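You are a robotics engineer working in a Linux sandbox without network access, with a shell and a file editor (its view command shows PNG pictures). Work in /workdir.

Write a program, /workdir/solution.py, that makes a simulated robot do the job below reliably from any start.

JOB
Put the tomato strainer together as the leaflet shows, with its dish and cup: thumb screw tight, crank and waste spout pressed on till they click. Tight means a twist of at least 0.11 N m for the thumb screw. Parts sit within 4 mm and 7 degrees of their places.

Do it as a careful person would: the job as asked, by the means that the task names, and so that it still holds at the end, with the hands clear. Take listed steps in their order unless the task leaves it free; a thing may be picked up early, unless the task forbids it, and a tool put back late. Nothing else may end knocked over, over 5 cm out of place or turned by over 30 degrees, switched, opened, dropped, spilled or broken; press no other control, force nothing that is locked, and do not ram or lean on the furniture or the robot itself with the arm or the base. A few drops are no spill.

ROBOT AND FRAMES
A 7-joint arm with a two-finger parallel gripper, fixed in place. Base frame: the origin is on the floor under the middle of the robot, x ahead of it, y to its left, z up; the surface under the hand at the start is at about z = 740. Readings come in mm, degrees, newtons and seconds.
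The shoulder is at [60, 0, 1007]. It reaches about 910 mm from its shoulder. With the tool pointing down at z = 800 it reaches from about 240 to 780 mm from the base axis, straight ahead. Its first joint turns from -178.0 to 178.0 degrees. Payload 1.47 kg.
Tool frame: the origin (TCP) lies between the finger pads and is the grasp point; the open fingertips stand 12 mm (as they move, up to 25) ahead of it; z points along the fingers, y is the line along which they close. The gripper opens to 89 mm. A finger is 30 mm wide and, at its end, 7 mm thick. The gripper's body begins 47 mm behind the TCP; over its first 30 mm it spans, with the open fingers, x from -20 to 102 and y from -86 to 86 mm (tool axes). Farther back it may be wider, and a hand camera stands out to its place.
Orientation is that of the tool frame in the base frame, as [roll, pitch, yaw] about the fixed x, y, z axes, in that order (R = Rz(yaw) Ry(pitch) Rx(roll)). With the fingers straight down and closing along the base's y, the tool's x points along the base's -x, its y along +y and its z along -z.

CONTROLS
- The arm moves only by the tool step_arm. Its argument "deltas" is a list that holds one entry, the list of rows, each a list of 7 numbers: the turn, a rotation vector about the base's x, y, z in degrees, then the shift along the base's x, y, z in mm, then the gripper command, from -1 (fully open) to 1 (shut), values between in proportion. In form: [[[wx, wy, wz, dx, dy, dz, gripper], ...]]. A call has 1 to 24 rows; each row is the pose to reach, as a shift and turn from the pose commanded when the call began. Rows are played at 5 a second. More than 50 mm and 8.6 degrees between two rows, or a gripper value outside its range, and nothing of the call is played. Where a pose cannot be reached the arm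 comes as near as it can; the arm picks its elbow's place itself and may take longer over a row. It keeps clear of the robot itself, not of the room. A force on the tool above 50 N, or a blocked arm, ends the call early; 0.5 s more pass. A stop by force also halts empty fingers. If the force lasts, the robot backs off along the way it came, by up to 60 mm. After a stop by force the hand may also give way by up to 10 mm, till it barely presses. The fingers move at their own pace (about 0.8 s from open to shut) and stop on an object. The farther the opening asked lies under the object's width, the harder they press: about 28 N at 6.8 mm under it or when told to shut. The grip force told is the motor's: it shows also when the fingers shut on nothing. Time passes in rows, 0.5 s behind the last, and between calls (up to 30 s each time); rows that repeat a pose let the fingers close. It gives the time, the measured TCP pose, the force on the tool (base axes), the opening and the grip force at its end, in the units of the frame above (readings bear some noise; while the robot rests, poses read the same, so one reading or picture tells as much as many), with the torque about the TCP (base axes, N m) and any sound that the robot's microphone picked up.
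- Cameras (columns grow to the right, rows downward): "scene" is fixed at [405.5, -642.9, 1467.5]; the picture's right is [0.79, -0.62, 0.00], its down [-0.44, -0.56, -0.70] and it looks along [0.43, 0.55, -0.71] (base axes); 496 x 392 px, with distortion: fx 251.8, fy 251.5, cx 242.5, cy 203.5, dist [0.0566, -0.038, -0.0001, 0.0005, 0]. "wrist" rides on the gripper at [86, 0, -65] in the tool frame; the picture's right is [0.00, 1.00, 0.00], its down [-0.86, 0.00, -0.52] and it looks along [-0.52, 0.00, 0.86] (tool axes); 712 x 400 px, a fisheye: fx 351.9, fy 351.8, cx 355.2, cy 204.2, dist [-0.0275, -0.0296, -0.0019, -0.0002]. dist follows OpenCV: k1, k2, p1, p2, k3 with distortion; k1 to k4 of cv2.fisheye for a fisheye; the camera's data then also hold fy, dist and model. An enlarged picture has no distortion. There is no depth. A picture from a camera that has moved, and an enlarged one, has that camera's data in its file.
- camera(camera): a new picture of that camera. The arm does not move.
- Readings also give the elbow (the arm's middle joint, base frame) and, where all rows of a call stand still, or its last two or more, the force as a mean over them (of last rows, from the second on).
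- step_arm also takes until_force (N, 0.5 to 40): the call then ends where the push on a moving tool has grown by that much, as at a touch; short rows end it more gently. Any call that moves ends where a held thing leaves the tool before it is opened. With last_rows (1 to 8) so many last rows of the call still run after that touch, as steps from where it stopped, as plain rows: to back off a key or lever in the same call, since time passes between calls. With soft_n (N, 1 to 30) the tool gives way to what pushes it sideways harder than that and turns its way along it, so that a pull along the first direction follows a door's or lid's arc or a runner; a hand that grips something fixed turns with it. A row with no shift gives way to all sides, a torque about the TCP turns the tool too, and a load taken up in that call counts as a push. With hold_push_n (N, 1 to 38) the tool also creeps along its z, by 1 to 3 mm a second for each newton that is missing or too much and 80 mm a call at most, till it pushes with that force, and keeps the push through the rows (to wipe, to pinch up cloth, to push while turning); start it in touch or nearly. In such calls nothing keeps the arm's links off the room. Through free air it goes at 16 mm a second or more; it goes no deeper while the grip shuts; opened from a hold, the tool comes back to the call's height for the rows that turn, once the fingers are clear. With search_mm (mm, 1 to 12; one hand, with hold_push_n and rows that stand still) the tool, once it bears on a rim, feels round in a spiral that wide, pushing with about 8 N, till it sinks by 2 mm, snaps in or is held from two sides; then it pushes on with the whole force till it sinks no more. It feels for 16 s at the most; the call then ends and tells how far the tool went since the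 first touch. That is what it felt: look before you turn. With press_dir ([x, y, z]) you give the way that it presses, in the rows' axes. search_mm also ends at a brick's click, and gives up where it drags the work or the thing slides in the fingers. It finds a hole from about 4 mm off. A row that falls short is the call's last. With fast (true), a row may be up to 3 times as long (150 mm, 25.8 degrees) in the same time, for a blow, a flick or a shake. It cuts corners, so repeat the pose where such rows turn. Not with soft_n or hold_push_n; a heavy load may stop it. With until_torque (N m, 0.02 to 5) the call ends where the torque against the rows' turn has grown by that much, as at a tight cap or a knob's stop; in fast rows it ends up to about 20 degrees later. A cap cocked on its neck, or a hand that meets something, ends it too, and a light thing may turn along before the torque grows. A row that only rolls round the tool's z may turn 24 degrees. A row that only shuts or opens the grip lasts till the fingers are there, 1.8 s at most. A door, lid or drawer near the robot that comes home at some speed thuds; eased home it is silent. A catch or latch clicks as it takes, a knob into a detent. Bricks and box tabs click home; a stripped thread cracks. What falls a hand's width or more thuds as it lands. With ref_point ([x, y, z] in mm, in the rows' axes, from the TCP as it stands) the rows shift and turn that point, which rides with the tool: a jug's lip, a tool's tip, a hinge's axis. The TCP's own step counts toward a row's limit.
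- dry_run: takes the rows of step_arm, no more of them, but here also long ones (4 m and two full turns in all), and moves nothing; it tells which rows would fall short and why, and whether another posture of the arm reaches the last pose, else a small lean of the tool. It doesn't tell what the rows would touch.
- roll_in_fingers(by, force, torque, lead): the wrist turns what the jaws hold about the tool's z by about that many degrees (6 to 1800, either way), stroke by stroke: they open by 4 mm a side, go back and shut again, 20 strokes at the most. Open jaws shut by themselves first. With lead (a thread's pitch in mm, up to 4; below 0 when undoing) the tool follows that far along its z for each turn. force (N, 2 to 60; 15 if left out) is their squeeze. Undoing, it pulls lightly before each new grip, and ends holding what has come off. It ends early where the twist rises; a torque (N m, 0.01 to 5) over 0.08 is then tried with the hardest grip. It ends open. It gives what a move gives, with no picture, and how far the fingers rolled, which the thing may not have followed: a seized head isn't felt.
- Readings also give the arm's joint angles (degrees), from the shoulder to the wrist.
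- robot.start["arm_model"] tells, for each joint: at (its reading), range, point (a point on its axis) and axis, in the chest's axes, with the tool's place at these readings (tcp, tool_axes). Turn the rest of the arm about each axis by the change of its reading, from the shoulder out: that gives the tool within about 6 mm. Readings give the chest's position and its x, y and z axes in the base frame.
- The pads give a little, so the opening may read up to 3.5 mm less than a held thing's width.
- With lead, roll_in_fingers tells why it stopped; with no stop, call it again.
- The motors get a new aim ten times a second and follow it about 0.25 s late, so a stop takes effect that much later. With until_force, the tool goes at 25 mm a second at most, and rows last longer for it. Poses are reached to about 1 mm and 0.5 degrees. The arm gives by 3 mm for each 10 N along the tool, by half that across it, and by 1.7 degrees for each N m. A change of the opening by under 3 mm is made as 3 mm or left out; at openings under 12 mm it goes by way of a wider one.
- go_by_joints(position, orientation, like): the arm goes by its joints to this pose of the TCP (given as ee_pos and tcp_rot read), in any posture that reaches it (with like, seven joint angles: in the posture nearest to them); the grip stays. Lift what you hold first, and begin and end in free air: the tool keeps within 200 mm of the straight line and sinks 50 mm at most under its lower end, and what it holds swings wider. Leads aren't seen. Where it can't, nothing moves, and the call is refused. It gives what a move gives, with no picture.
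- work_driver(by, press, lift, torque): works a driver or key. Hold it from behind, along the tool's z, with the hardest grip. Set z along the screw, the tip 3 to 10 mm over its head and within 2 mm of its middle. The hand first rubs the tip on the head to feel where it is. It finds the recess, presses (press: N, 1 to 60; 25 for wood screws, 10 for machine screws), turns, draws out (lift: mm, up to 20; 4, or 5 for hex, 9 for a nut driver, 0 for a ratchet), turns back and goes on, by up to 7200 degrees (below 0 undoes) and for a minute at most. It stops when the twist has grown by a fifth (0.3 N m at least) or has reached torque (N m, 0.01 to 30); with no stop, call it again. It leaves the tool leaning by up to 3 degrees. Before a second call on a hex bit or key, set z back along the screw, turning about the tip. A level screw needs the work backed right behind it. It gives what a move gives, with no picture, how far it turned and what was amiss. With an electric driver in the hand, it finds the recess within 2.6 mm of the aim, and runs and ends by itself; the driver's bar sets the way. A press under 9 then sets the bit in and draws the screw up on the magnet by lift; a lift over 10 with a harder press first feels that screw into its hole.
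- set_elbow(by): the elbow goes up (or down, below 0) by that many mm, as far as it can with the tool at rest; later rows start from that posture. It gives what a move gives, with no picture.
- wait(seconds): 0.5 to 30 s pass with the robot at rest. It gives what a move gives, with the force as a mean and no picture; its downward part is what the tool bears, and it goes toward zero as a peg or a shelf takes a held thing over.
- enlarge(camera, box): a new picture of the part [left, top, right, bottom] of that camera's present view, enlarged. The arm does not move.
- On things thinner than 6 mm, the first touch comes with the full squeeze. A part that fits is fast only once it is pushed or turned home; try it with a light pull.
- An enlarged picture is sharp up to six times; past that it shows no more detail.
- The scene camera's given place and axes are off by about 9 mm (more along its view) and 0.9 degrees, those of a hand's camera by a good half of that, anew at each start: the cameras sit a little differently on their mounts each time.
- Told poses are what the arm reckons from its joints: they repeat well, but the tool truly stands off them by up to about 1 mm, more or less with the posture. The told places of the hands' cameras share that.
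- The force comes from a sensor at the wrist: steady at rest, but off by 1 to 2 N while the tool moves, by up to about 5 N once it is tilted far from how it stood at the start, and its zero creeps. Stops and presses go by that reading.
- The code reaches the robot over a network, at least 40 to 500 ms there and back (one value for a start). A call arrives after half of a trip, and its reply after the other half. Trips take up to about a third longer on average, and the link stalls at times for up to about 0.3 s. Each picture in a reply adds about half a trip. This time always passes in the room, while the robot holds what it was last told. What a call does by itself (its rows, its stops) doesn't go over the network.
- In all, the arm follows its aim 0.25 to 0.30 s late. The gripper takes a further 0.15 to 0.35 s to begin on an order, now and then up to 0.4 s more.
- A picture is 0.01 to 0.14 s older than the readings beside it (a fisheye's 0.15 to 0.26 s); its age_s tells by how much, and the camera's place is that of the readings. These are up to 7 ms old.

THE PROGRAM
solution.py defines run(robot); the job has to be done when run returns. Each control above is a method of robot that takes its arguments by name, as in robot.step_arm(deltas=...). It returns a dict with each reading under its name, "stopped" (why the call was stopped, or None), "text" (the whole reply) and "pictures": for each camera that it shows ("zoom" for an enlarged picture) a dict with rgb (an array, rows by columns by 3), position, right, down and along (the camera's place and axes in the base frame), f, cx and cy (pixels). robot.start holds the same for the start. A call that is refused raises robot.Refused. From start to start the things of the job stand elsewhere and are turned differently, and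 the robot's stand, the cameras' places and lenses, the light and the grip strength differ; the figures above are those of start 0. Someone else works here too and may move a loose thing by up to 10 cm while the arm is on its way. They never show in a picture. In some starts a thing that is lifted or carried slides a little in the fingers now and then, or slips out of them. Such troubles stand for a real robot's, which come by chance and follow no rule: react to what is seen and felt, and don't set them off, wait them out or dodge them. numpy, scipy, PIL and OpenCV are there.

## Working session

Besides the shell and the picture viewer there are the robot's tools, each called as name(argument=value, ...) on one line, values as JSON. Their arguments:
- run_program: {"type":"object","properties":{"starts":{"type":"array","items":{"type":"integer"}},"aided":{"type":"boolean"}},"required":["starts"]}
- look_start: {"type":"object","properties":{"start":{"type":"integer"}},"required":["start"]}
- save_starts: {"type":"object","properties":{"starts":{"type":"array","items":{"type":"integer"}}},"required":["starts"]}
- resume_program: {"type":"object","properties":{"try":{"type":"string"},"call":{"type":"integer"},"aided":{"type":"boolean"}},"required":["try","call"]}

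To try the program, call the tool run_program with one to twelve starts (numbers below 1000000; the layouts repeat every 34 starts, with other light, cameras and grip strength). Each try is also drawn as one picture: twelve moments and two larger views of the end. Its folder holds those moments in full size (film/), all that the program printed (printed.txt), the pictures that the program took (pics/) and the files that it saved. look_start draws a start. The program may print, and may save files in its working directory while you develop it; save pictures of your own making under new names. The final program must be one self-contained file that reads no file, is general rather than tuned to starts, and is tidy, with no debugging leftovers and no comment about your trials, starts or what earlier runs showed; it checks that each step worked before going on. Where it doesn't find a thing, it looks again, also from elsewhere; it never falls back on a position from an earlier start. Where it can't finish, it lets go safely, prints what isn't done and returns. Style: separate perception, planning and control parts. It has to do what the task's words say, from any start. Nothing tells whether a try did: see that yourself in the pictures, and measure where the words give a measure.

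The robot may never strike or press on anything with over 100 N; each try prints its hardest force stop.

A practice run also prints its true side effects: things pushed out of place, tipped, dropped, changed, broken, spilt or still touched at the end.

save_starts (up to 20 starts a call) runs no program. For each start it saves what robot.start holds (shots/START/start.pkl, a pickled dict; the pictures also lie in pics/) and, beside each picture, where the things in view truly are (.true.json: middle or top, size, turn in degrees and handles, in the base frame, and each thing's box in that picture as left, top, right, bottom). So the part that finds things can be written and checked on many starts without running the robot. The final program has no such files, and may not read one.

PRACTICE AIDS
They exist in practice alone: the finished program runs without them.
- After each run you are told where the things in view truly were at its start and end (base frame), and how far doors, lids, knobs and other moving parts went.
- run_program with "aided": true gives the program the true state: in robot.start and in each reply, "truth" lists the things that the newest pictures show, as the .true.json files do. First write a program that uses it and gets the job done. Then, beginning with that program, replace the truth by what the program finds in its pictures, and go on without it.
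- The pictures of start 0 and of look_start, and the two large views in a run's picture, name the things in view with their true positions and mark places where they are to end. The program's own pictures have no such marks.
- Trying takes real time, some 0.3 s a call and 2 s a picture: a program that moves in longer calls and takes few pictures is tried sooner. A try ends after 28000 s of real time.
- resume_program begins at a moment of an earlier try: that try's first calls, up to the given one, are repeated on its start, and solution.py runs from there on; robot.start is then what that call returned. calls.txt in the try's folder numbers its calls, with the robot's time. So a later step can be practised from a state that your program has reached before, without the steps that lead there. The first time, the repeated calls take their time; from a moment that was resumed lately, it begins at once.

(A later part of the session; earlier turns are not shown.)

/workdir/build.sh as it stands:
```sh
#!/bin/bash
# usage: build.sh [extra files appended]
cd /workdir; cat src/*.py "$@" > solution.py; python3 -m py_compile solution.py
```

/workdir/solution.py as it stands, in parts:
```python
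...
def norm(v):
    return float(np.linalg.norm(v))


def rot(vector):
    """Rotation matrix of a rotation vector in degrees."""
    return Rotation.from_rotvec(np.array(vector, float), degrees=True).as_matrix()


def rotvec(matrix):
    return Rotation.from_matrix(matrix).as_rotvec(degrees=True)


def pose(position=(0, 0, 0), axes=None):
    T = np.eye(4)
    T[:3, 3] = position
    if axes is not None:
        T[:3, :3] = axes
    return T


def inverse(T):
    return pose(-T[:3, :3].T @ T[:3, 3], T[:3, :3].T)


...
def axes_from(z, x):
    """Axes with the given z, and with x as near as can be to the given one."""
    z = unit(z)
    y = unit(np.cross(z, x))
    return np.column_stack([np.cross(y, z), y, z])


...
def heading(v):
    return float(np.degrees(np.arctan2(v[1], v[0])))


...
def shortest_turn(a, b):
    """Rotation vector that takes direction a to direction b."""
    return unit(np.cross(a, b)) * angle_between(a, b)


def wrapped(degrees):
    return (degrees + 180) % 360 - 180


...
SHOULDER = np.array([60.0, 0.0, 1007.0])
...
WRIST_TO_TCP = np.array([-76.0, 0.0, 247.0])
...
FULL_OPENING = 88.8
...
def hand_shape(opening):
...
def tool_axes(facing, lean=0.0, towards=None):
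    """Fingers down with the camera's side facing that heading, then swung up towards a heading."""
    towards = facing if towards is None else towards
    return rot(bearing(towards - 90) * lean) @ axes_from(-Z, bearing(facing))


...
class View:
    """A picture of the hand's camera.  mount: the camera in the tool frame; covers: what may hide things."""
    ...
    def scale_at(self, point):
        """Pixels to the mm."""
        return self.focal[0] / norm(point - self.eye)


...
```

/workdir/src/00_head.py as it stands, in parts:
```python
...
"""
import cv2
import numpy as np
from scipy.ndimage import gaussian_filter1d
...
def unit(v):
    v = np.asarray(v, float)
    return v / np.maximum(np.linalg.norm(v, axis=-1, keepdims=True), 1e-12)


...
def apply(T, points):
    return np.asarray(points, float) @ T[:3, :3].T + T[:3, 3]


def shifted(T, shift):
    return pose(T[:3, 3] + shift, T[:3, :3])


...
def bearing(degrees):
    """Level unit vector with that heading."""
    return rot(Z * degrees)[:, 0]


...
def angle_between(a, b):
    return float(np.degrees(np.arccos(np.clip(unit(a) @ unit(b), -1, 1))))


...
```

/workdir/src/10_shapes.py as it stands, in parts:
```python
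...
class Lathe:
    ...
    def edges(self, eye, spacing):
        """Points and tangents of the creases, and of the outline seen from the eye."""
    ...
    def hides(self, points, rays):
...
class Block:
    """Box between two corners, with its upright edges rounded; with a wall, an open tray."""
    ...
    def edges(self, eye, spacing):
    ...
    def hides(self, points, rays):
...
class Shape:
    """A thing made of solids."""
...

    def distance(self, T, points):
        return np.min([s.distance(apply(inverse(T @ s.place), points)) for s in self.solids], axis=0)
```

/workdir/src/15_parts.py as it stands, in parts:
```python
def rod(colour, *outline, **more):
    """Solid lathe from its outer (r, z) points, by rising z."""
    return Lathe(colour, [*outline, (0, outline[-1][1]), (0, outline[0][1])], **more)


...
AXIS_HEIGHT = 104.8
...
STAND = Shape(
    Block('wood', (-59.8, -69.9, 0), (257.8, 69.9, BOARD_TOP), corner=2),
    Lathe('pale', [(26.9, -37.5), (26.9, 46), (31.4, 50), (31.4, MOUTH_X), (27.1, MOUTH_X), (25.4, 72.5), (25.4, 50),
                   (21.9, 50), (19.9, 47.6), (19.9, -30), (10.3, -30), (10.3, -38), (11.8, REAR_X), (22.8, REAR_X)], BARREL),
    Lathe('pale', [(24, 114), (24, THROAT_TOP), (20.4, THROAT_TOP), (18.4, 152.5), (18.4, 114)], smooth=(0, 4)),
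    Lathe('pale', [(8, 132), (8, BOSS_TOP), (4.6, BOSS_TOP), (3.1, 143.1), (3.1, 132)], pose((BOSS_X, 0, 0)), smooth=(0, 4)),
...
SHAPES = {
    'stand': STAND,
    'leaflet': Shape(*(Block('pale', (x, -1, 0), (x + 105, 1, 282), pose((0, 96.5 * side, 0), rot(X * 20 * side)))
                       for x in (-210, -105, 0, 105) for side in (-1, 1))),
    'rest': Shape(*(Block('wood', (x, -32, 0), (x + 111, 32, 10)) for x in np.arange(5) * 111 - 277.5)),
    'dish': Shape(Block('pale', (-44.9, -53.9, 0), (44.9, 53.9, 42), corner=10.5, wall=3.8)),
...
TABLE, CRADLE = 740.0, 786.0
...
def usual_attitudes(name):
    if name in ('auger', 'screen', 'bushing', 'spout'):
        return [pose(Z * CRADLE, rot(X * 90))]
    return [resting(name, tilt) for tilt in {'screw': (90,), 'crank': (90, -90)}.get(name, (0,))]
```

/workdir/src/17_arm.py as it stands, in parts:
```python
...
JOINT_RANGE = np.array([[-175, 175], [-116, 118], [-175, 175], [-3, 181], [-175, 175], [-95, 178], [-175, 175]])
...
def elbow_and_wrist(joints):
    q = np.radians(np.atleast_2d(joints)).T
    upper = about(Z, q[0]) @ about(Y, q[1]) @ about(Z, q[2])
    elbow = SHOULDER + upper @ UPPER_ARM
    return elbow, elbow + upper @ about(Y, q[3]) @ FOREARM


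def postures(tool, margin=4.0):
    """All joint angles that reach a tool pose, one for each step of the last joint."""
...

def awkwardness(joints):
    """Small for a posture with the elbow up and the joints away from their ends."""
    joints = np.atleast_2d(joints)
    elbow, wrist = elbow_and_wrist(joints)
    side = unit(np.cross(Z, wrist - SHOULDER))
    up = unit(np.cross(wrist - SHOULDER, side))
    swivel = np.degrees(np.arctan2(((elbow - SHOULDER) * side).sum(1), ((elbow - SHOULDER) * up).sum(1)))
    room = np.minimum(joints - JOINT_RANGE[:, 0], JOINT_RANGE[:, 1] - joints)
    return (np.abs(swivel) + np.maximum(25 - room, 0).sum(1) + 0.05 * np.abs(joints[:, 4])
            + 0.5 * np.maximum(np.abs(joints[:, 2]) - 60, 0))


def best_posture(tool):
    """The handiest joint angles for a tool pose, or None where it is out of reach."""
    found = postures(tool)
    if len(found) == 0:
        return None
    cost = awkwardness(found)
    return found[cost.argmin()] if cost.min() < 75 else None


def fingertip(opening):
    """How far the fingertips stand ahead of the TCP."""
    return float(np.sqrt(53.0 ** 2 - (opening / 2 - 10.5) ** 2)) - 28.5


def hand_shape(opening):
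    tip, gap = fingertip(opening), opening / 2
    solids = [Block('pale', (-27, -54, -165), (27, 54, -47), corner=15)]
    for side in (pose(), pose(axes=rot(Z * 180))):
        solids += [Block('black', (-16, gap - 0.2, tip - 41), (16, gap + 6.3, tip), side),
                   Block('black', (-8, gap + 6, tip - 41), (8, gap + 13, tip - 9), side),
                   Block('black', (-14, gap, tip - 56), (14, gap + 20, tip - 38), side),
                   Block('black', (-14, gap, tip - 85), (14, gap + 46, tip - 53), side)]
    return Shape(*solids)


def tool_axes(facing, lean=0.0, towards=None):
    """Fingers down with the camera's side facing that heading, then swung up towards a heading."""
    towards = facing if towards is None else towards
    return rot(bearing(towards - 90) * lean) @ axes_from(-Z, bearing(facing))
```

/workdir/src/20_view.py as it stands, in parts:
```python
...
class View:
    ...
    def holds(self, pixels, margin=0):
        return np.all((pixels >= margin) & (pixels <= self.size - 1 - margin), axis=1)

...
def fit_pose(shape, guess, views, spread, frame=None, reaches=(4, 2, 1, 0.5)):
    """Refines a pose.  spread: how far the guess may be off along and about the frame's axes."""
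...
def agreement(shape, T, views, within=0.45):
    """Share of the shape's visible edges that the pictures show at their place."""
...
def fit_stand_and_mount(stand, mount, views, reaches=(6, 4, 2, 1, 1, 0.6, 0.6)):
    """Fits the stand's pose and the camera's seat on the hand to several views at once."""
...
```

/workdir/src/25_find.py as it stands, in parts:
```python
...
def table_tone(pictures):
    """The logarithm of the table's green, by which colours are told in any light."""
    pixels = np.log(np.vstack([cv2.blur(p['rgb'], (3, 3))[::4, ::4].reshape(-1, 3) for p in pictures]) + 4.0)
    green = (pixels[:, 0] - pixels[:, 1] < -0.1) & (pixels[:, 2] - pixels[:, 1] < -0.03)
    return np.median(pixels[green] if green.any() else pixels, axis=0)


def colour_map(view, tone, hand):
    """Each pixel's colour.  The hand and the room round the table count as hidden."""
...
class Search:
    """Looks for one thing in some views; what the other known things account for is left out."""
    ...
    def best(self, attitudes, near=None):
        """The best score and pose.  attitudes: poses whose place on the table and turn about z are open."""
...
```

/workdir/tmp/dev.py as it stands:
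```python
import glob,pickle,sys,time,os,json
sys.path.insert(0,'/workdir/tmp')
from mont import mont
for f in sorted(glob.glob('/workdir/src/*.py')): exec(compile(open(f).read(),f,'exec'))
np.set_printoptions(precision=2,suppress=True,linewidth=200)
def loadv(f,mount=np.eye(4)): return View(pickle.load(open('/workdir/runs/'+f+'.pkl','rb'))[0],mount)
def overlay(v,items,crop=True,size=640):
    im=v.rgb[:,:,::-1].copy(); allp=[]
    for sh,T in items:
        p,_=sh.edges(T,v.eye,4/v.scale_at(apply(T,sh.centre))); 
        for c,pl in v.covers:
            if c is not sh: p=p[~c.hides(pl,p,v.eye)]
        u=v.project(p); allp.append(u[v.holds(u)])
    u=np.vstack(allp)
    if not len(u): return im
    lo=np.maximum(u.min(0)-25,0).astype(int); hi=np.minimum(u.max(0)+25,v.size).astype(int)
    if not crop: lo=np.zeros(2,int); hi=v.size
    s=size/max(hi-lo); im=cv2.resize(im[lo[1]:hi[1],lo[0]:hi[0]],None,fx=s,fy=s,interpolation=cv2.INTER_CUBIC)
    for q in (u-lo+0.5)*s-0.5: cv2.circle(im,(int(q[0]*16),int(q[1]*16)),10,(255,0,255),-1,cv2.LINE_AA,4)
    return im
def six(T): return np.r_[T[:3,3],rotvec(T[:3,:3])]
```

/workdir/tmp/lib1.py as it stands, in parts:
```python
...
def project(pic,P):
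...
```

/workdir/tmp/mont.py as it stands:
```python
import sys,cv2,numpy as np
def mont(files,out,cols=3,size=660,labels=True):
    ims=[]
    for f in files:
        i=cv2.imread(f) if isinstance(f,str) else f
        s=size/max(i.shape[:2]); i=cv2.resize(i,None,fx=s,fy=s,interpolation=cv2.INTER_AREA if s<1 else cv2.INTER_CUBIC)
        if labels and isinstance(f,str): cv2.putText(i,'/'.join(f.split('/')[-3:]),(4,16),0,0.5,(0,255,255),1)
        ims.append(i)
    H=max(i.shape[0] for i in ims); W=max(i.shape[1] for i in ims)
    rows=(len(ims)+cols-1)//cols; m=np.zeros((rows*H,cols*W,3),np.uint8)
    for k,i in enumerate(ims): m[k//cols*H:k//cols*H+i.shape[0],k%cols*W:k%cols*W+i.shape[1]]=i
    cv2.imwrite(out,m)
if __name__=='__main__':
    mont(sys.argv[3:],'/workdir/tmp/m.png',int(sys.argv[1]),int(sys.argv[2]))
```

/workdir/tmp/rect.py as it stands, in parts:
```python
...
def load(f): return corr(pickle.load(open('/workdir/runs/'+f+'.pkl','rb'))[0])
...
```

```bash
cd /workdir
cat > src/40_arm.py <<'E'
# =============================================================================
# Control: the arm
# =============================================================================

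class Arm:
    """Moves the tool, and keeps the newest readings."""
    ROWS = 24

    def __init__(self, robot):
        self.robot, self.reading = robot, robot.start
        self.opening = FULL_OPENING
        self.told = ''

    def note(self, reply):
        self.reading = reply
        self.told += reply['text']
        return reply

    @property
    def tool(self):
        return pose(self.reading['ee_pos'], Rotation.from_euler('xyz', self.reading['tcp_rot'], degrees=True).as_matrix())

    @property
    def gap(self):
        return float(self.reading['finger_gap'])

    @property
    def force(self):
        return np.array(self.reading['ft_force'], float)

    def rest(self, seconds=0.5):
        self.note(self.robot.wait(seconds=seconds))

    def follow(self, poses, **options):
        """Goes through the poses, five a second.  Returns why it stopped early, or None."""
        command = float(np.clip(1 - 2 * self.opening / FULL_OPENING, -1, 1))
        for first in range(0, len(poses), self.ROWS):
            start = self.tool
            rows = [[*rotvec(T[:3, :3] @ start[:3, :3].T), *(T[:3, 3] - start[:3, 3]), command]
                    for T in poses[first:first + self.ROWS]]
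            reply = self.note(self.robot.step_arm(deltas=[np.round(rows, 4).tolist()], **options))
            if reply['stopped']:
                return reply['stopped']
        return None

    def move(self, *targets, stride=42.0, **options):
        return self.follow(path_through([self.tool, *targets], stride), **options)

    def settle(self, target):
        """Goes to a near pose as exactly as the arm can, and comes to rest."""
        self.follow(path_through([self.tool, target], 15) + [target] * 2)

    def swing(self, target, joints):
        angles = Rotation.from_matrix(target[:3, :3]).as_euler('xyz', degrees=True)
        self.note(self.robot.go_by_joints(position=target[:3, 3].tolist(), orientation=angles.tolist(),
                                          like=np.asarray(joints).tolist()))

    def grip(self, opening):
        self.opening = opening
        self.follow([self.tool] * 3)


E
cat > src/30_paths.py <<'E'
# =============================================================================
# Planning: paths
# =============================================================================

def lean_and_facing(T):
    """A tool pose's swing away from straight down, and its facing, counted so that the last joint can follow."""
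    lean = shortest_turn(-Z, T[:3, 2])
    outward = heading(T[:3, 3] - WRIST_TO_TCP[2] * T[:3, 2] - SHOULDER)
    return lean, outward + wrapped(heading(rot(-lean) @ T[:3, 0]) - outward)


def path_through(poses, stride, turn=7.5):
    """Poses along straight lines through the given ones, at most a stride and a turn apart."""
    path = []
    for a, b in zip(poses, poses[1:]):
        (lean_a, facing_a), (lean_b, facing_b) = lean_and_facing(a), lean_and_facing(b)
        sweep = np.hypot(norm(lean_b - lean_a), facing_b - facing_a) * 1.1
        count = int(max(norm(b[:3, 3] - a[:3, 3]) / stride, sweep / turn)) + 1
        for t in np.arange(1, count + 1) / count:
            path.append(pose(a[:3, 3] + t * (b[:3, 3] - a[:3, 3]),
                             rot(lean_a + t * (lean_b - lean_a)) @ tool_axes(facing_a + t * (facing_b - facing_a))))
    return path


E
cat > src/45_eyes.py <<'E'
# =============================================================================
# Control: the hand's camera
# =============================================================================

class Eyes:
    """Takes pictures with the hand's camera."""
    WIDTH, HEIGHT = 712, 400

    def __init__(self, arm):
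        self.arm = arm
        start = arm.robot.start['pictures']['wrist']
        told = pose(start['position'], axes_from(start['along'], start['right']))
        self.mount = inverse(arm.tool) @ told
        self.lens = start
        self.tone = None

    def view(self, picture):
        view = View(picture, self.arm.tool, self.mount, [(hand_shape(self.arm.gap), self.arm.tool)])
        if self.tone is not None:
            view.colours = colour_map(view, self.tone, view.covers[0][0])
        return view

    def wide(self):
        self.arm.rest()
        return self.view(self.arm.robot.camera(camera='wrist')['pictures']['wrist'])

    def close(self, points, margin=12.0):
        """An enlarged picture of the points and a margin (mm) round them."""
        self.arm.rest()
        lens = View(self.lens, self.arm.tool, self.mount)
        size = np.array([self.WIDTH, self.HEIGHT])
        pixels = np.clip(lens.project(points), 0, size)
        side = np.ptp(pixels, axis=0).max() + 2 * margin * lens.scale_at(np.mean(points, axis=0))
        half = np.minimum(max(side, 120), size) / 2
        middle = np.clip((pixels.min(0) + pixels.max(0)) / 2, half, size - half)
        box = [int(round(v)) for v in (*(middle - half), *(middle + half))]
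        picture = self.arm.robot.enlarge(camera='wrist', box=box)['pictures']['zoom']
        return self.view(picture)


E
python3 - <<'E'
import pickle,numpy as np
d=pickle.load(open('/workdir/runs/007_start0/cal0.pkl','rb'))
print({k:v for k,v in d[0].items() if k!='rgb'},d[1:])
for f in ('crank_bore','mouth','side'):
    d=pickle.load(open(f'/workdir/runs/007_start0/{f}.pkl','rb'))
    print({k:v for k,v in d[0].items() if k!='rgb'},d[1:])
E
grep -n "def zoom" -A16 tmp/lib1.py; grep -n "cal" runs/007_start0/solution.py | tail -5
```

```text
{'position': array([ 656.4,   39.8, 1131.6]), 'right': array([-2.5e-03, -1.0e+00, -6.0e-04]), 'down': array([-1.    ,  0.0025,  0.0039]), 'along': array([-3.9e-03,  6.0e-04, -1.0e+00]), 'f': 617.0, 'cx': 362.9, 'cy': 352.5, 'age_s': 0.214} ([617.2, 38.8, 1032.2], [180.0, -30.9, -0.1])
{'position': array([417.7, 158.2, 933.9]), 'right': array([-9.390e-01,  3.439e-01, -2.000e-04]), 'down': array([0.2426, 0.6629, 0.7083]), 'along': array([ 0.2438,  0.665 , -0.7059]), 'f': 1636.2, 'cx': 361.7, 'cy': 342.0, 'age_s': 0.212} ([453.4, 250.2, 892.5], [-180.0, 13.9, -110.1])
{'position': array([ 654.4, -168.1,  912.1]), 'right': array([-1.e+00,  2.e-04,  4.e-04]), 'down': array([3.000e-04, 2.002e-01, 9.797e-01]), 'along': array([ 1.000e-04,  9.797e-01, -2.002e-01]), 'f': 1622.8, 'cx': 374.3, 'cy': 344.3, 'age_s': 0.214} ([655.8, -63.0, 931.7], [180.0, 47.3, -90.0])
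{'position': array([355.9, 140.4, 969. ]), 'right': array([-4.222e-01,  7.000e-04, -9.065e-01]), 'down': array([1.e-04, 1.e+00, 7.e-04]), 'along': array([ 9.065e-01,  2.000e-04, -4.222e-01]), 'f': 980.1, 'cx': 359.8, 'cy': 348.2, 'age_s': 0.219} ([448.1, 179.8, 927.1], [-111.7, -12.6, -118.7])
101:def zoom(a,P,size,tag=None):
102-    w=wristcam(a); c=project(w,P)[0]; h=max(59,size/2/np.linalg.norm(np.array(P)-w['position'])*w['f'])
103-    h=min(h,199); c=np.clip(c,[h,h],[711-h,399-h])
104-    r=a.r.enlarge(camera='wrist',box=[int(c[0]-h),int(c[1]-h),int(c[0]+h),int(c[1]+h)])
105-    if tag: pickle.dump((r['pictures']['zoom'],a.last['ee_pos'],a.last['tcp_rot']),open(tag+'.pkl','wb')); cv2.imwrite(tag+'.png',r['pictures']['zoom']['rgb'][:,:,::-1])
106-    return r['pictures']['zoom']
107-def toolR(yaw,pitch=0,roll=0): return rotv([0,0,yaw])@rotv([roll,0,0])@rotv([0,-pitch,0])@DOWN
108-def viewR(v,roll):
109-    v=unit(v); right=unit(np.cross(v,[0,0,1])) if abs(v[2])<0.999 else np.array([0,-1.,0])
110-    right=rotv(v*roll)@right; down=np.cross(v,right)
111-    Cb=np.stack([right,down,v],1); Ct=np.stack([[0,1,0],np.cross(CAMA,[0,1,0]),CAMA],1)
112-    return Cb@Ct.T
113-def dirv(az,el): return np.array([np.cos(np.radians(az))*np.cos(np.radians(el)),np.sin(np.radians(az))*np.cos(np.radians(el)),-np.sin(np.radians(el))])
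114-def look(a,P,dist,R,size,tag,via=None):
115-    p=lookpose(P,dist,R)
116-    if best(p,R) is None: print('no',tag,p); return
117-    if via is not None:
135:        look(a,B,380,head(h,lean,ld),360,'cal%d'%i,via=1000); i+=1
```

```bash
cd /workdir; cat > tmp/a.py <<'E'
from dev import *
for f in sorted(glob.glob('/workdir/runs/00[578]*/*.pkl'))[::3]:
    d=pickle.load(open(f,'rb')); p=d[0]
    if len(d)<3: continue
    T=pose(d[1],Rotation.from_euler('xyz',d[2],degrees=True).as_matrix())
    C=pose(p['position'],axes_from(p['along'],p['right']))
    print(f[-20:],six(inverse(T)@C),p['f'],p['cx'],p['cy'])
E
cd tmp; python3 a.py
```

```text
tart0/auger_top1.pkl [ 87.57   1.19 -63.52 -24.4  -24.31  87.59] 1272.9 556.6 289.9
start0/board_top.pkl [ 87.77   1.16 -64.05 -24.42 -24.4   87.59] 316.9 32.3 32.3
start0/crank_top.pkl [ 88.06   0.91 -63.46 -24.49 -24.36  87.57] 1324.8 409.4 268.6
tart0/hopper_top.pkl [ 88.37   1.06 -64.11 -24.44 -24.41  87.57] 334.3 -5.2 -5.2
start0/screw_top.pkl [ 88.02   1.02 -63.6  -24.41 -24.42  87.55] 960.0 -529.8 99.8
/007_start0/cal1.pkl [ 86.43  -1.88 -64.68 -24.38 -24.38  87.63] 619.1 362.9 356.4
/007_start0/cal4.pkl [ 86.55   1.69 -64.45 -24.48 -24.39  87.62] 618.9 359.1 352.4
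/007_start0/cal7.pkl [ 85.4    1.56 -64.4  -24.44 -24.47  87.56] 617.4 360.4 349.8
_start0/cup_side.pkl [ 88.16  -0.95 -65.23 -24.47 -24.39  87.55] 2077.8 363.3 350.8
007_start0/mouth.pkl [ 85.68   1.4  -63.95 -24.41 -24.41  87.6 ] 1622.8 374.3 344.3
tart0/screen_end.pkl [ 85.1    1.51 -63.73 -24.36 -24.47  87.61] 1804.8 365.1 343.3
007_start0/side2.pkl [ 87.85  -1.02 -65.27 -24.44 -24.42  87.67] 974.7 354.8 348.2
08_start0/fing10.pkl [ 84.8   -1.5  -64.2  -24.43 -24.45  87.57] 454.4 353.7 366.6
08_start0/fing45.pkl [ 84.8   -1.5  -64.2  -24.43 -24.45  87.57] 454.4 353.7 366.6
_start0/grip0_-1.pkl [  0.25 426.17 -16.77  93.93  -0.91  18.88] 510.0 361.1 217.7
8_start0/grip1_0.pkl [425.8   -0.05 -16.12  68.33 -69.66 -49.78] 510.0 361.1 217.7
```

```bash
cd /workdir; python3 - <<'E'
p='/workdir/src/10_shapes.py'; s=open(p).read()
s=s.replace("""    def distance(self, T, points):
        return np.min(""","""    def skin(self, spacing):
        \"\"\"Points all over the outer form, about that far apart.\"\"\"
        points = []
        for _, lump in self.lumps:
            a, b = np.split(lump, 2)
            loops = [a + t * (b - a) for t in np.linspace(0, 1, int(norm(b[0] - a[0]) / spacing) + 2)]
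            for loop in loops + [(loop + loop.mean(0)) / 2 for loop in (a, b)]:
                for p, q in zip(loop, np.roll(loop, -1, 0)):
                    points.append(np.linspace(p, q, int(norm(q - p) / spacing) + 1, endpoint=False))
        points = np.vstack(points)
        return points[np.unique(np.round(points / (0.5 * spacing)), axis=0, return_index=True)[1]]

    def distance(self, T, points):
        return np.min(""")
open(p,'w').write(s)
p='/workdir/src/17_arm.py'; s=open(p).read()
old=s[s.index("def hand_shape"):s.index("def tool_axes")]
new='''def hand_shape(opening):
    tip, gap = fingertip(opening), opening / 2
    solids = [Block('pale', (-27, -54, -80), (27, 54, -47), corner=15)]
    for side in (pose(), pose(axes=rot(Z * 180))):
        solids += [Block('black', (-16, gap - 0.2, tip - 41), (16, gap + 6.3, tip), side),
                   Block('black', (-8, gap + 6, tip - 41), (8, gap + 13, tip - 9), side),
                   Block('black', (-14, gap, tip - 56), (14, gap + 20, tip - 38), side),
                   Block('black', (-14, gap, tip - 85), (14, gap + 46, tip - 53), side)]
    return Shape(*solids)


BACK_OF_HAND = Shape(Block('pale', (-38, -54, -165), (38, 54, -80), corner=25),
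                     Block('pale', (-58, -15, -125), (-35, 15, -82)),
                     Block('black', (36, -12, -135), (100, 12, -95)),
                     Block('black', (75, -20, -106), (116, 20, -62)),
                     rod('pale', (45, -290), (45, -165))).skin(16)


@lru_cache(None)
def hand_skin(opening):
    return np.vstack([hand_shape(opening).skin(8), BACK_OF_HAND])


'''
s=s.replace(old,new); open(p,'w').write(s)
p='/workdir/src/00_head.py'; s=open(p).read()
s=s.replace("import cv2\n","from functools import lru_cache\n\nimport cv2\n"); open(p,'w').write(s)
p='/workdir/src/45_eyes.py'; s=open(p).read()
s=s.replace("""        self.mount = inverse(arm.tool) @ told
""","""        self.told_mount = self.mount = inverse(arm.tool) @ told
""").replace("""        view = View(picture, self.arm.tool, self.mount, [(hand_shape(self.arm.gap), self.arm.tool)])
""","""        axes = axes_from(picture['along'], picture['right']) @ self.told_mount[:3, :3].T
        tool = pose(self.arm.tool[:3, 3], axes)
        view = View(picture, tool, self.mount, [(hand_shape(self.arm.gap), tool)])
""")
open(p,'w').write(s)
E
cat > src/32_room.py <<'E'
# =============================================================================
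# Planning: keeping clear of things
# =============================================================================

OBSTACLES = {**SHAPES,
             'rest': Shape(Block('wood', (-277.5, -32, 0), (277.5, 32, 10)), Block('wood', (-277.5, -26, 0), (277.5, 26, 45))),
             'block': Shape(SHAPES['block'].solids[0]),
             'leaflet': Shape(*(Block('pale', (-210, -30 * (side < 0), 0), (210, 30 * (side > 0), 282),
                                      pose((0, -96.5 * side, 0), rot(X * -20 * side))) for side in (-1, 1)))}
FAR = 60.0


@lru_cache(None)
def part_skin(name):
    return SHAPES[name].skin(9)


class Room:
    """Where things are, and what the hand holds: (name, pose in the tool frame) or None."""

    def __init__(self):
        self.places = {}
        self.load = None

    def gap(self, points, ignore=()):
        """How near the points come to the table or a thing."""
        nearest = min(FAR, points[:, 2].min() - TABLE) if 'table' not in ignore else FAR
        for name, T in self.places.items():
            shape = OBSTACLES[name]
            if name in ignore:
                continue
            local = apply(inverse(T), points)
            near = np.all((local > shape.points.min(0) - nearest) & (local < shape.points.max(0) + nearest), axis=1)
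            if near.any():
                nearest = min(nearest, shape.distance(T, points[near]).min())
        return nearest

    def clearance(self, tool, opening, ignore=()):
        """How near the arm, the hand and its load come to anything; below zero also where out of reach."""
        joints = best_posture(tool)
        if joints is None:
            return -FAR
        points = hand_skin(round(opening))
        if self.load:
            points = np.vstack([points, apply(self.load[1], part_skin(self.load[0]))])
        elbow, wrist = elbow_and_wrist(joints)
        return min(self.gap(apply(tool, points), ignore), self.gap(np.linspace(elbow[0], wrist[0], 8), ignore) + FAR - 55 + FAR * 0)

    def route(self, start, goal, opening):
        """Via points and the goal for a clear way from start to goal, or None."""
        ends = [self.clearance(T, opening) for T in (start, goal)]
        for lift, pull in [(None, 0), (0, 0), (40, 0), (80, 0), (40, 60), (130, 0), (90, 70), (180, 40), (150, 130), (250, 130)]:
            vias = []
            if lift is not None:
                top = max(start[2, 3], goal[2, 3]) + lift
                vias = [shifted(T, Z * (top - T[2, 3]) - pull * unit(T[:3, 3] * (1, 1, 0))) for T in (start, goal)]
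            if all(self.clearance(T, opening) >= min(30, *(end - 1 + 0.3 * norm(T[:3, 3] - E[:3, 3]) for end, E in zip(ends, (start, goal))))
                   for T in path_through([start, *vias, goal], 25, 10)):
                return [*vias, goal]
        return None


E
python3 - <<'E'
p='/workdir/src/32_room.py'; s=open(p).read()
s=s.replace("""    def gap(self, points, ignore=()):
        \"\"\"How near the points come to the table or a thing.\"\"\"
        nearest = min(FAR, points[:, 2].min() - TABLE) if 'table' not in ignore else FAR
""","""    def gap(self, points, ignore=(), nearest=FAR):
        \"\"\"How near the points come to the table or a thing.\"\"\"
        if 'table' not in ignore:
            nearest = min(nearest, points[:, 2].min() - TABLE)
""").replace("""        return min(self.gap(apply(tool, points), ignore), self.gap(np.linspace(elbow[0], wrist[0], 8), ignore) + FAR - 55 + FAR * 0)
""","""        forearm = self.gap(np.linspace(elbow[0], wrist[0], 8), ignore, FAR + FOREARM_RADIUS) - FOREARM_RADIUS
        return min(self.gap(apply(tool, points), ignore), forearm)
""").replace("FAR = 60.0","FAR, FOREARM_RADIUS = 40.0, 65.0")
open(p,'w').write(s)
E
cat > tmp/xlib.py <<'E'
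import pickle, os, time
np.set_printoptions(precision=2,suppress=True,linewidth=200)
def six(T): return np.r_[T[:3,3],rotvec(T[:3,:3])]
def overlay(v,items,name):
    im=v.rgb[:,:,::-1].copy()
    for sh,T in items:
        p,_=sh.edges(T,v.eye,7/v.scale_at(apply(T,sh.centre)))
        for c,pl in v.covers:
            if c is not sh: p=p[~c.hides(pl,p,v.eye)]
        u=v.project(p)
        for q in u[v.holds(u)]: cv2.circle(im,(int(q[0]*16),int(q[1]*16)),12,(255,0,255),-1,cv2.LINE_AA,4)
    cv2.imwrite(name+'.png',im)
class Lab:
    def __init__(s,robot,state=None):
        s.robot=robot; s.arm=Arm(robot); s.room=Room(); s.n=0
        if state:
            d=pickle.load(open('/workdir/runs/'+state+'.state','rb'))
            robot.start['pictures']={'wrist':d['lens']}
            s.eyes=Eyes(s.arm); s.eyes.mount,s.eyes.told_mount,s.eyes.tone=d['mount'],d['told'],d['tone']
            s.room.places,s.room.load,s.arm.opening=d['places'],d['load'],d['opening']
        else: s.eyes=Eyes(s.arm)
    def save(s,name):
        s.arm.rest(0.5); e=s.eyes
        pickle.dump(dict(lens=e.lens,mount=e.mount,told=e.told_mount,tone=e.tone,places=s.room.places,load=s.room.load,opening=s.arm.opening),open(name+'.state','wb'))
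        print('SAVED',name,'clock',s.arm.reading['clock'])
    def say(s,tag=''):
        r=s.arm.reading; t=r['text']; snd=[l for l in t.split('\n') if 'sound' in l or 'click' in l or 'thud' in l]
        print(tag,'st',np.round(apply(inverse(s.room.places['stand']),r['ee_pos']),1),r['tcp_rot'],'F',r['ft_force'],'T',r['wrist_torque'],'gap',r['finger_gap'],r['finger_force'],r['stopped'] or '',*snd)
    def go(s,T):
        way=s.room.route(s.arm.tool,T,s.arm.gap)
        if way is None: raise RuntimeError(f'no route {six(T)} {s.room.clearance(T,s.arm.gap)} {s.room.clearance(s.arm.tool,s.arm.gap)}')
        st=s.arm.move(*way)
        if st or norm(s.arm.tool[:3,3]-T[:3,3])>3: print('GO off',st,six(T),six(s.arm.tool),s.arm.reading['joint angles'])
    def aim(s,target,R,d,up=8):
        ray=R@s.eyes.mount[:3,:3]@rot(X*up)[:,2]
        return pose(target-d*ray-R@s.eyes.mount[:3,3],R)
    def pic(s,v,items,tag):
        s.n+=1; overlay(v,items,f'o{s.n:02d}_{tag}')
    def survey(s):
        e=s.eyes; views=[]
        for i,(x,y,h) in enumerate([(600,-280,-10),(550,-30,0),(640,200,5),(560,460,10)]):
            R=tool_axes(h,33); T=pose(np.array([x,y,1200])-R@e.mount[:3,3],R)
            if i==0: s.arm.swing(T,best_posture(T))
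            else: s.arm.move(T)
            views.append(e.wide())
        e.tone=table_tone([{'rgb':v.rgb} for v in views])
        for v in views: v.colours=colour_map(v,e.tone,v.covers[0][0])
        P=s.room.places
        for n in ('stand','leaflet'): P[n]=Search(n,views,P).best(usual_attitudes(n))[1]
        P['stand'],e.mount=fit_stand_and_mount(P['stand'],e.mount,views,reaches=(12,8,5,3))
        for n in ('rest','block','hopper','dish','cup','auger','screen','plunger','spout','crank','bushing','screw'):
            P[n]=Search(n,views,P).best(usual_attitudes(n))[1]
        S=P['stand']; close=[]
        for target,R,d,whole in [((-10,0,110),tool_axes(90,10),260,0),((20,0,120),tool_axes(0,0),230,0),((90,0,30),tool_axes(0,31),400,1),((30,0,120),tool_axes(0,55),260,0),((50,0,110),tool_axes(-90,0),250,0)]:
            T=s.aim(apply(S,target),R,d); s.go(T)
            pts=STAND.points if whole else STAND.points[STAND.points[:,0]<100]
            close.append(e.close(apply(S,pts)))
        for v in close: v.covers+=[(SHAPES[n],T) for n,T in P.items() if n in ('hopper','plunger','cup','dish')]
        P['stand'],e.mount=fit_stand_and_mount(S,e.mount,close)
        print('stand',six(P['stand']),'mount',six(inverse(e.told_mount)@e.mount),[round(agreement(STAND,P['stand'],[v]),2) for v in close])
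        for v in close: s.pic(v,[(STAND,P['stand'])],'cal')
    def look(s,n,spread=(8,8,0.3,0.3,0.3,8),reaches=(8,4,2,1,0.5),pts=None):
        T=s.room.places[n]; sh=SHAPES[n]
        v=s.eyes.close(apply(T,sh.points if pts is None else pts)); v.covers+=[(SHAPES[m],t) for m,t in s.room.places.items() if m in('stand','screen','bushing')]
        T2=fit_pose(sh,T,[v],spread,reaches=reaches); s.room.places[n]=T2
        print('look',n,'at',apply(T2,sh.centre),'moved',apply(T2,sh.centre)-apply(T,sh.centre),'ang %.1f'%angle_between(T[:3,2],T2[:3,2]),'agree %.2f'%agreement(sh,T2,[v]))
        s.pic(v,[(sh,T2)],n); return T2
    def inhand(s,spread=(3,0.5,3,2,6,2)):
        n,H=s.room.load; sh=SHAPES[n]
        v=s.eyes.close(apply(s.arm.tool@H,sh.points))
        T2=fit_pose(sh,v.tool@H,[v],spread,frame=v.tool); H2=inverse(v.tool)@T2
        print('inhand',n,'change',six(H2@inverse(H)),'agree %.2f'%agreement(sh,T2,[v])); s.pic(v,[(sh,T2)],'held_'+n)
        s.room.load=n,H2; return H2
    def pick(s,n,grasp,opening,hover=70,lift=50):
        """grasp(T)->tool pose"""
        a=s.arm; G=grasp(s.room.places[n]); s.go(G@pose((0,0,-hover)))
        G=grasp(s.look(n)); a.grip(opening)
        a.move(G@pose((0,0,-25))); a.settle(G@pose((0,0,-10)))
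        st=a.move(G,stride=2,until_force=4); s.say('down'); a.grip(0); s.say('grip')
        s.room.load=n,inverse(a.tool)@s.room.places.pop(n)
        a.move(shifted(a.tool,Z*lift),stride=15); a.rest(1); s.say('lifted')
    def release(s,opening,back=50):
        a=s.arm; n,H=s.room.load; s.room.places[n]=a.tool@H; s.room.load=None
        a.grip(opening); s.say('released'); a.move(a.tool@pose((0,0,-back)),stride=20)
    def spin_to(s,n,Q,R):
        """tool pose for the load at Q, spun about Q's z so that the tool's axes are nearest R"""
        H=s.room.load[1]
        c=[Q@pose(axes=rot(Z*k))@inverse(H) for k in np.arange(0,360,0.25)]
        return max(c,key=lambda T:np.trace(T[:3,:3].T@R))
def along(x): return pose((x,0,AXIS_HEIGHT),axes_from(X,-Z))
def against(x): return pose((x,0,AXIS_HEIGHT),axes_from(-X,-Z))
E
cat > tmp/x2.py <<'E'
def run(robot):
    L=Lab(robot); a=L.arm; P=L.room.places
    L.survey(); L.save('survey'); S=P['stand']
    def dish(T):
        c=[T@pose(axes=rot(Z*k))@pose((0,52,30+fingertip(4)-12),axes_from(-Z,X)) for k in (0,180)]
        c+=[t@pose(axes=rot(Z*180)) for t in c]
        return max(c,key=lambda t:t[:3,0]@bearing(-60)+t[0,3]*-0.001)
    L.pick('dish',dish,26); print(a.reading['text'])
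    H=L.inhand()
    c=[S@pose((124,0,12),rot(Z*k))@inverse(H) for k in (0,180)]; T=max(c,key=lambda t:t[:3,0]@S[:3,0])
    L.go(shifted(T,Z*50+S[:3,0]*15)); a.move(shifted(T,Z*20)); a.settle(shifted(T,Z*10)); L.say('above')
    a.move(shifted(T,-Z*3),stride=1.5,until_force=3); L.say('set'); print(a.reading['text'],a.tool[:3,3]-T[:3,3])
    L.release(24); L.look('dish')
    def cup(T): return pose(apply(T,(0,0,30+fingertip(56))),tool_axes(-90))
    L.pick('cup',cup,76); H=L.inhand()
    T=L.spin_to('cup',S@pose((212,0,12)),tool_axes(-90))
    L.go(shifted(T,Z*60)); a.move(shifted(T,Z*25)); a.settle(shifted(T,Z*15)); L.say('above')
    a.move(shifted(T,-Z*3),stride=1.5,until_force=3); L.say('set'); print(a.tool[:3,3]-T[:3,3])
    L.release(72); L.look('cup'); L.save('cup'); print(a.reading['joint angles'],best_posture(a.tool))
E
./build.sh tmp/xlib.py tmp/x2.py; cd tmp; python3 -c "
from dev import *
print(len(hand_skin(60)),[len(part_skin(n)) for n in SHAPES])"
```

```text
1544 [1479, 4704, 742, 332, 176, 818, 432, 89, 116, 216, 164, 736, 400, 237]
```

run_program(starts=[0], aided=true)

```text
start 0: the program crashed; ended at 66 s after 40 calls; force stops 0; side effects: strainer dish is still touched; picture: runs/010_start0/film.png
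truly, at the start (base frame, mm): pulp dish middle [632.0, -317.0, 761.0], turned -166.0 degrees; skins cup middle [684.0, -179.0, 766.0], turned 142.0 degrees; strainer auger middle [466.0, 24.0, 787.0], turned -84.0 degrees; strainer screen middle [488.0, -188.0, 786.0], turned -84.0 degrees; shaft bushing middle [451.0, 181.0, 786.0], turned -84.0 degrees; strainer hopper middle [690.0, 402.0, 784.0], turned 4.0 degrees; strainer plunger middle [647.0, 278.0, 804.0], turned 173.0 degrees; thumb screw middle [529.0, 583.0, 752.0], turned -28.0 degrees; strainer crank middle [482.0, 343.0, 751.0], turned -173.0 degrees; waste spout middle [500.0, -313.0, 786.0], turned -111.0 degrees; drying rest middle [476.0, -72.0, 763.0], turned -84.0 degrees
truly, at the end (base frame, mm): pulp dish middle [631.0, -316.0, 811.0], turned -166.0 degrees; skins cup middle [684.0, -179.0, 766.0], turned 142.0 degrees; strainer auger middle [466.0, 24.0, 787.0], turned -84.0 degrees; strainer screen middle [488.0, -188.0, 786.0], turned -84.0 degrees; shaft bushing middle [451.0, 181.0, 786.0], turned -84.0 degrees; strainer hopper middle [690.0, 402.0, 784.0], turned 4.0 degrees; strainer plunger middle [647.0, 278.0, 804.0], turned 173.0 degrees; strainer crank middle [482.0, 343.0, 751.0], turned -173.0 degrees; waste spout middle [500.0, -313.0, 786.0], turned -111.0 degrees; tomato strainer leaflet middle [879.0, -259.0, 873.0], turned -103.0 degrees; drying rest middle [476.0, -72.0, 763.0], turned -84.0 degrees
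stand [669.85 170.73 740.07  -0.44   0.26 -89.98] mount [-1.95  2.33 -1.42 -0.74  0.85 -0.24] [np.float32(0.49), np.float32(0.83), np.float32(0.9), np.float32(0.83), np.float32(0.34)]
SAVED survey clock 46.8
look dish at [ 634.14 -314.    761.23] moved [-1.08  2.64  0.23] ang 0.4 agree 0.56
down st [434.4 -47.9  40.7] [-179.7, 0.4, 14.0] F [0.2, 0.1, -0.1] T [-0.02, 0.03, 0.0] gap 25.6 0.1 
grip st [434.5 -47.9  41. ] [-179.8, 0.4, 14.0] F [0.1, 0.2, 0.1] T [-0.08, 0.01, 0.0] gap 2.8 25.3 
lifted st [434.4 -48.5  91. ] [-179.6, 0.4, 14.0] F [0.3, 0.0, -1.3] T [0.04, 0.05, 0.0] gap 2.8 25.0 
clock: 64.5
ee_pos: [622.2, -263.5, 832.3]
tcp_rot: [-179.6, 0.4, 14.0]
ft_force: [0.3, 0.0, -1.3]
mean force: [0.1, 0.06, -1.33]
wrist_torque: [0.04, 0.05, 0.0]
finger_gap: 2.8
finger_force: 25.0
joint angles: [-168.6, -50.9, 127.7, 84.2, 42.1, 66.4, -62.2]
elbow: [311.1, 7.9, 1166.9]
chest position: [0.0, -0.1, 1007.0]
chest axes: [[1.0, 0.0, 0.0], [0.0, 1.0, 0.0], [0.0, 0.0, 1.0]]
inhand dish change [ 0.92 -0.08 -0.09 -0.45  0.19 -0.46] agree 0.44
Traceback (most recent call last):
  File "solution.py", line 1091, in run
    L.go(shifted(T,Z*50+S[:3,0]*15)); a.move(shifted(T,Z*20)); a.settle(shifted(T,Z*10)); L.say('above')
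    ~~~~^^^^^^^^^^^^^^^^^^^^^^^^^^^^
  File "solution.py", line 1020, in go
    if way is None: raise RuntimeError(f'no route {six(T)} {s.room.clearance(T,s.arm.gap)} {s.room.clearance(s.arm.tool,s.arm.gap)}')
                    ^^^^^^^^^^^^^^^^^^^^^^^^^^^^^^^^^^^^^^^^^^^^^^^^^^^^^^^^^^^^^^^^^^^^^^^^^^^^^^^^^^^^^^^^^^^^^^^^^^^^^^^^^^^^^^^^^
RuntimeError: no route [ 721.97   31.99  843.71 -126.69  127.76    0.19] 19.199687943167874 40.0
```

```bash
cd /workdir; cut -c1-220 runs/010_start0/calls.txt | head -44; python3 tmp/mont.py 4 400 runs/010_start0/o0*.png
```

```text
1 3.1 s go_by_joints
2 4.3 s wait
3 4.6 s camera
4 6.8 s step_arm
5 8.1 s wait
6 8.3 s camera
7 10.3 s step_arm
8 11.6 s wait
9 11.8 s camera
10 14.2 s step_arm
11 15.4 s wait
12 15.6 s camera
13 25.7 s step_arm
14 26.9 s wait
15 27.2 s enlarge
16 30.9 s step_arm
17 32.1 s wait
18 32.4 s enlarge
19 34.4 s step_arm
20 35.6 s wait
21 35.8 s enlarge
22 37.5 s step_arm
23 38.7 s wait
24 38.9 s enlarge
25 43.2 s step_arm
26 44.5 s wait
27 44.7 s enlarge
28 46.8 s wait
29 50.8 s step_arm
30 52.0 s wait
31 52.3 s enlarge
32 54.8 s step_arm
33 56.0 s step_arm
34 57.5 s step_arm
35 59.3 s step_arm
36 61.2 s step_arm
37 62.8 s step_arm
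38 64.5 s wait
39 65.8 s wait
40 66.0 s enlarge
```

View /workdir/tmp/m.png

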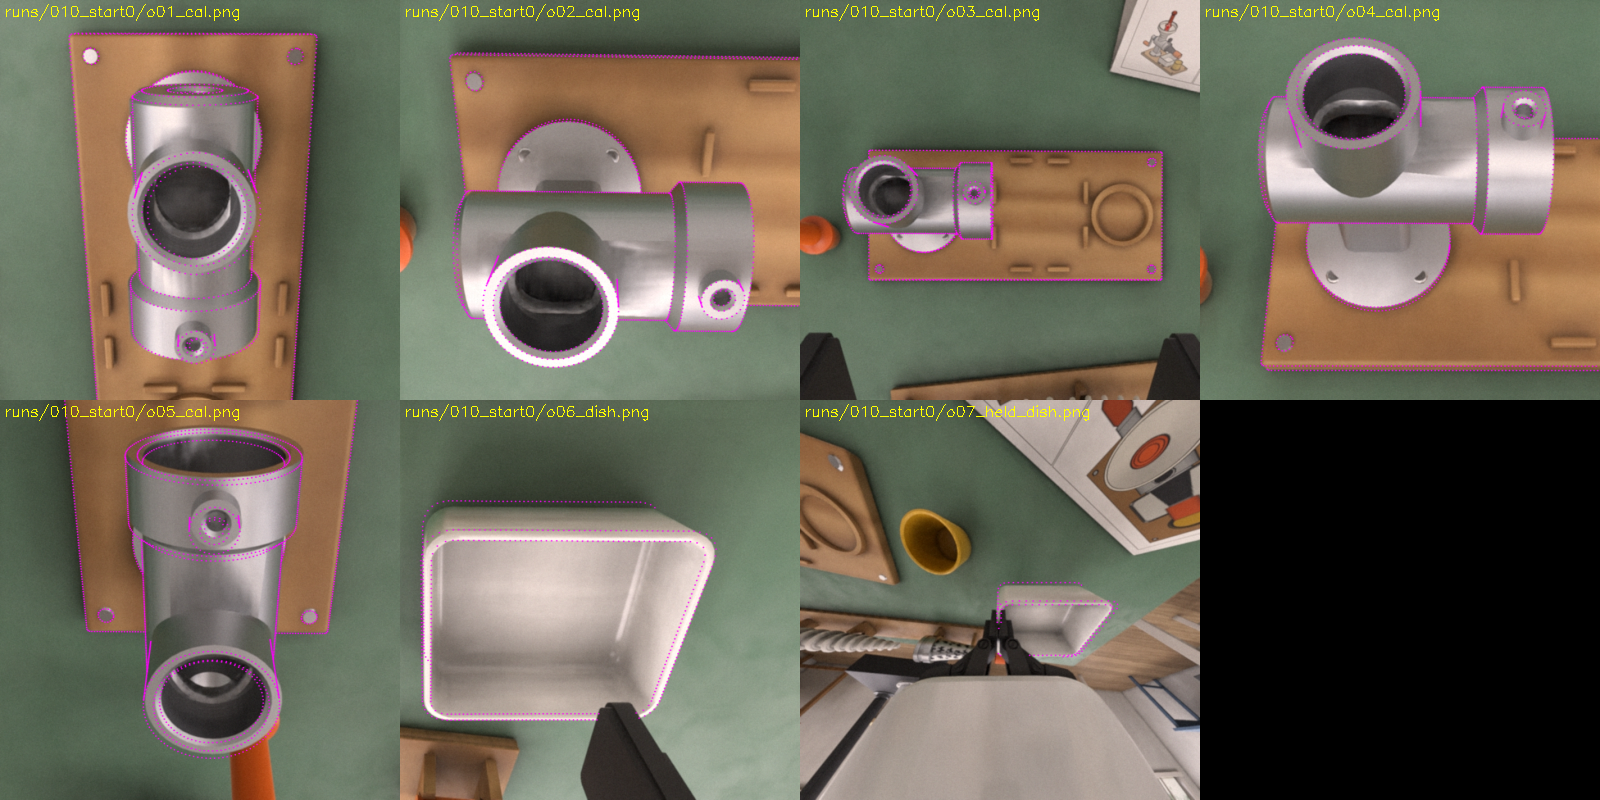

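```bash
cd /workdir; python3 - <<'E'
p='/workdir/src/17_arm.py'; s=open(p).read()
old=s[s.index("def awkwardness"):s.index("def fingertip")]
new='''def awkwardness(joints):
    """Small for a posture with the elbow up and a little to the right, and the joints away from their ends."""
    joints = np.atleast_2d(joints)
    elbow, wrist = elbow_and_wrist(joints)
    side = unit(np.cross(Z, wrist - SHOULDER))
    up = unit(np.cross(wrist - SHOULDER, side))
    swivel = np.degrees(np.arctan2(((elbow - SHOULDER) * side).sum(1), ((elbow - SHOULDER) * up).sum(1)))
    room = np.minimum(joints - JOINT_RANGE[:, 0], JOINT_RANGE[:, 1] - joints)
    return (np.abs(swivel + 25) + np.maximum(25 - room, 0).sum(1) + 0.05 * np.abs(joints[:, 4])
            + 2 * np.maximum(15 - joints[:, 1], 0))


def best_posture(tool):
    """The handiest joint angles for a tool pose, or None where it is out of reach."""
    found = postures(tool)
    if len(found) == 0:
        return None
    cost = awkwardness(found)
    return found[cost.argmin()] if cost.min() < 90 else None


'''
s=s.replace(old,new); open(p,'w').write(s)
p='/workdir/src/45_eyes.py'; s=open(p).read()
s=s.replace("half = np.minimum(max(side, 120), size) / 2","half = np.clip(side, 120, self.HEIGHT) / 2")
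open(p,'w').write(s)
p='/workdir/tmp/xlib.py'; s=open(p).read()
s=s.replace("""        if state:
""","""        note=s.arm.note
        def logged(r):
            note(r)
            if len(s.arm.told)>20000: s.arm.told=s.arm.told[-5000:]
            with open('log.txt','a') as f: f.write(r['text'].replace('\\n',' | ').split('| chest position')[0]+r['text'].split('chest axes')[-1][53:].replace('\\n',' | ')+'\\n')
            return r
        s.arm.note=logged
        if state:
""").replace("""        P['stand'],e.mount=fit_stand_and_mount(S,e.mount,close)
""","""        pickle.dump((S,e.mount,e.told_mount,P,[(dict(rgb=v.rgb,f=v.focal[0],cx=v.middle[0],cy=v.middle[1]),v.tool) for v in close]),open('cal.pkl','wb'))
        P['stand'],e.mount=fit_stand_and_mount(S,e.mount,close)
""")
open(p,'w').write(s)
E
cat > tmp/x3.py <<'E'
def run(robot):
    L=Lab(robot); L.survey()
E
./build.sh tmp/xlib.py tmp/x3.py
```

```text
(no output)
```

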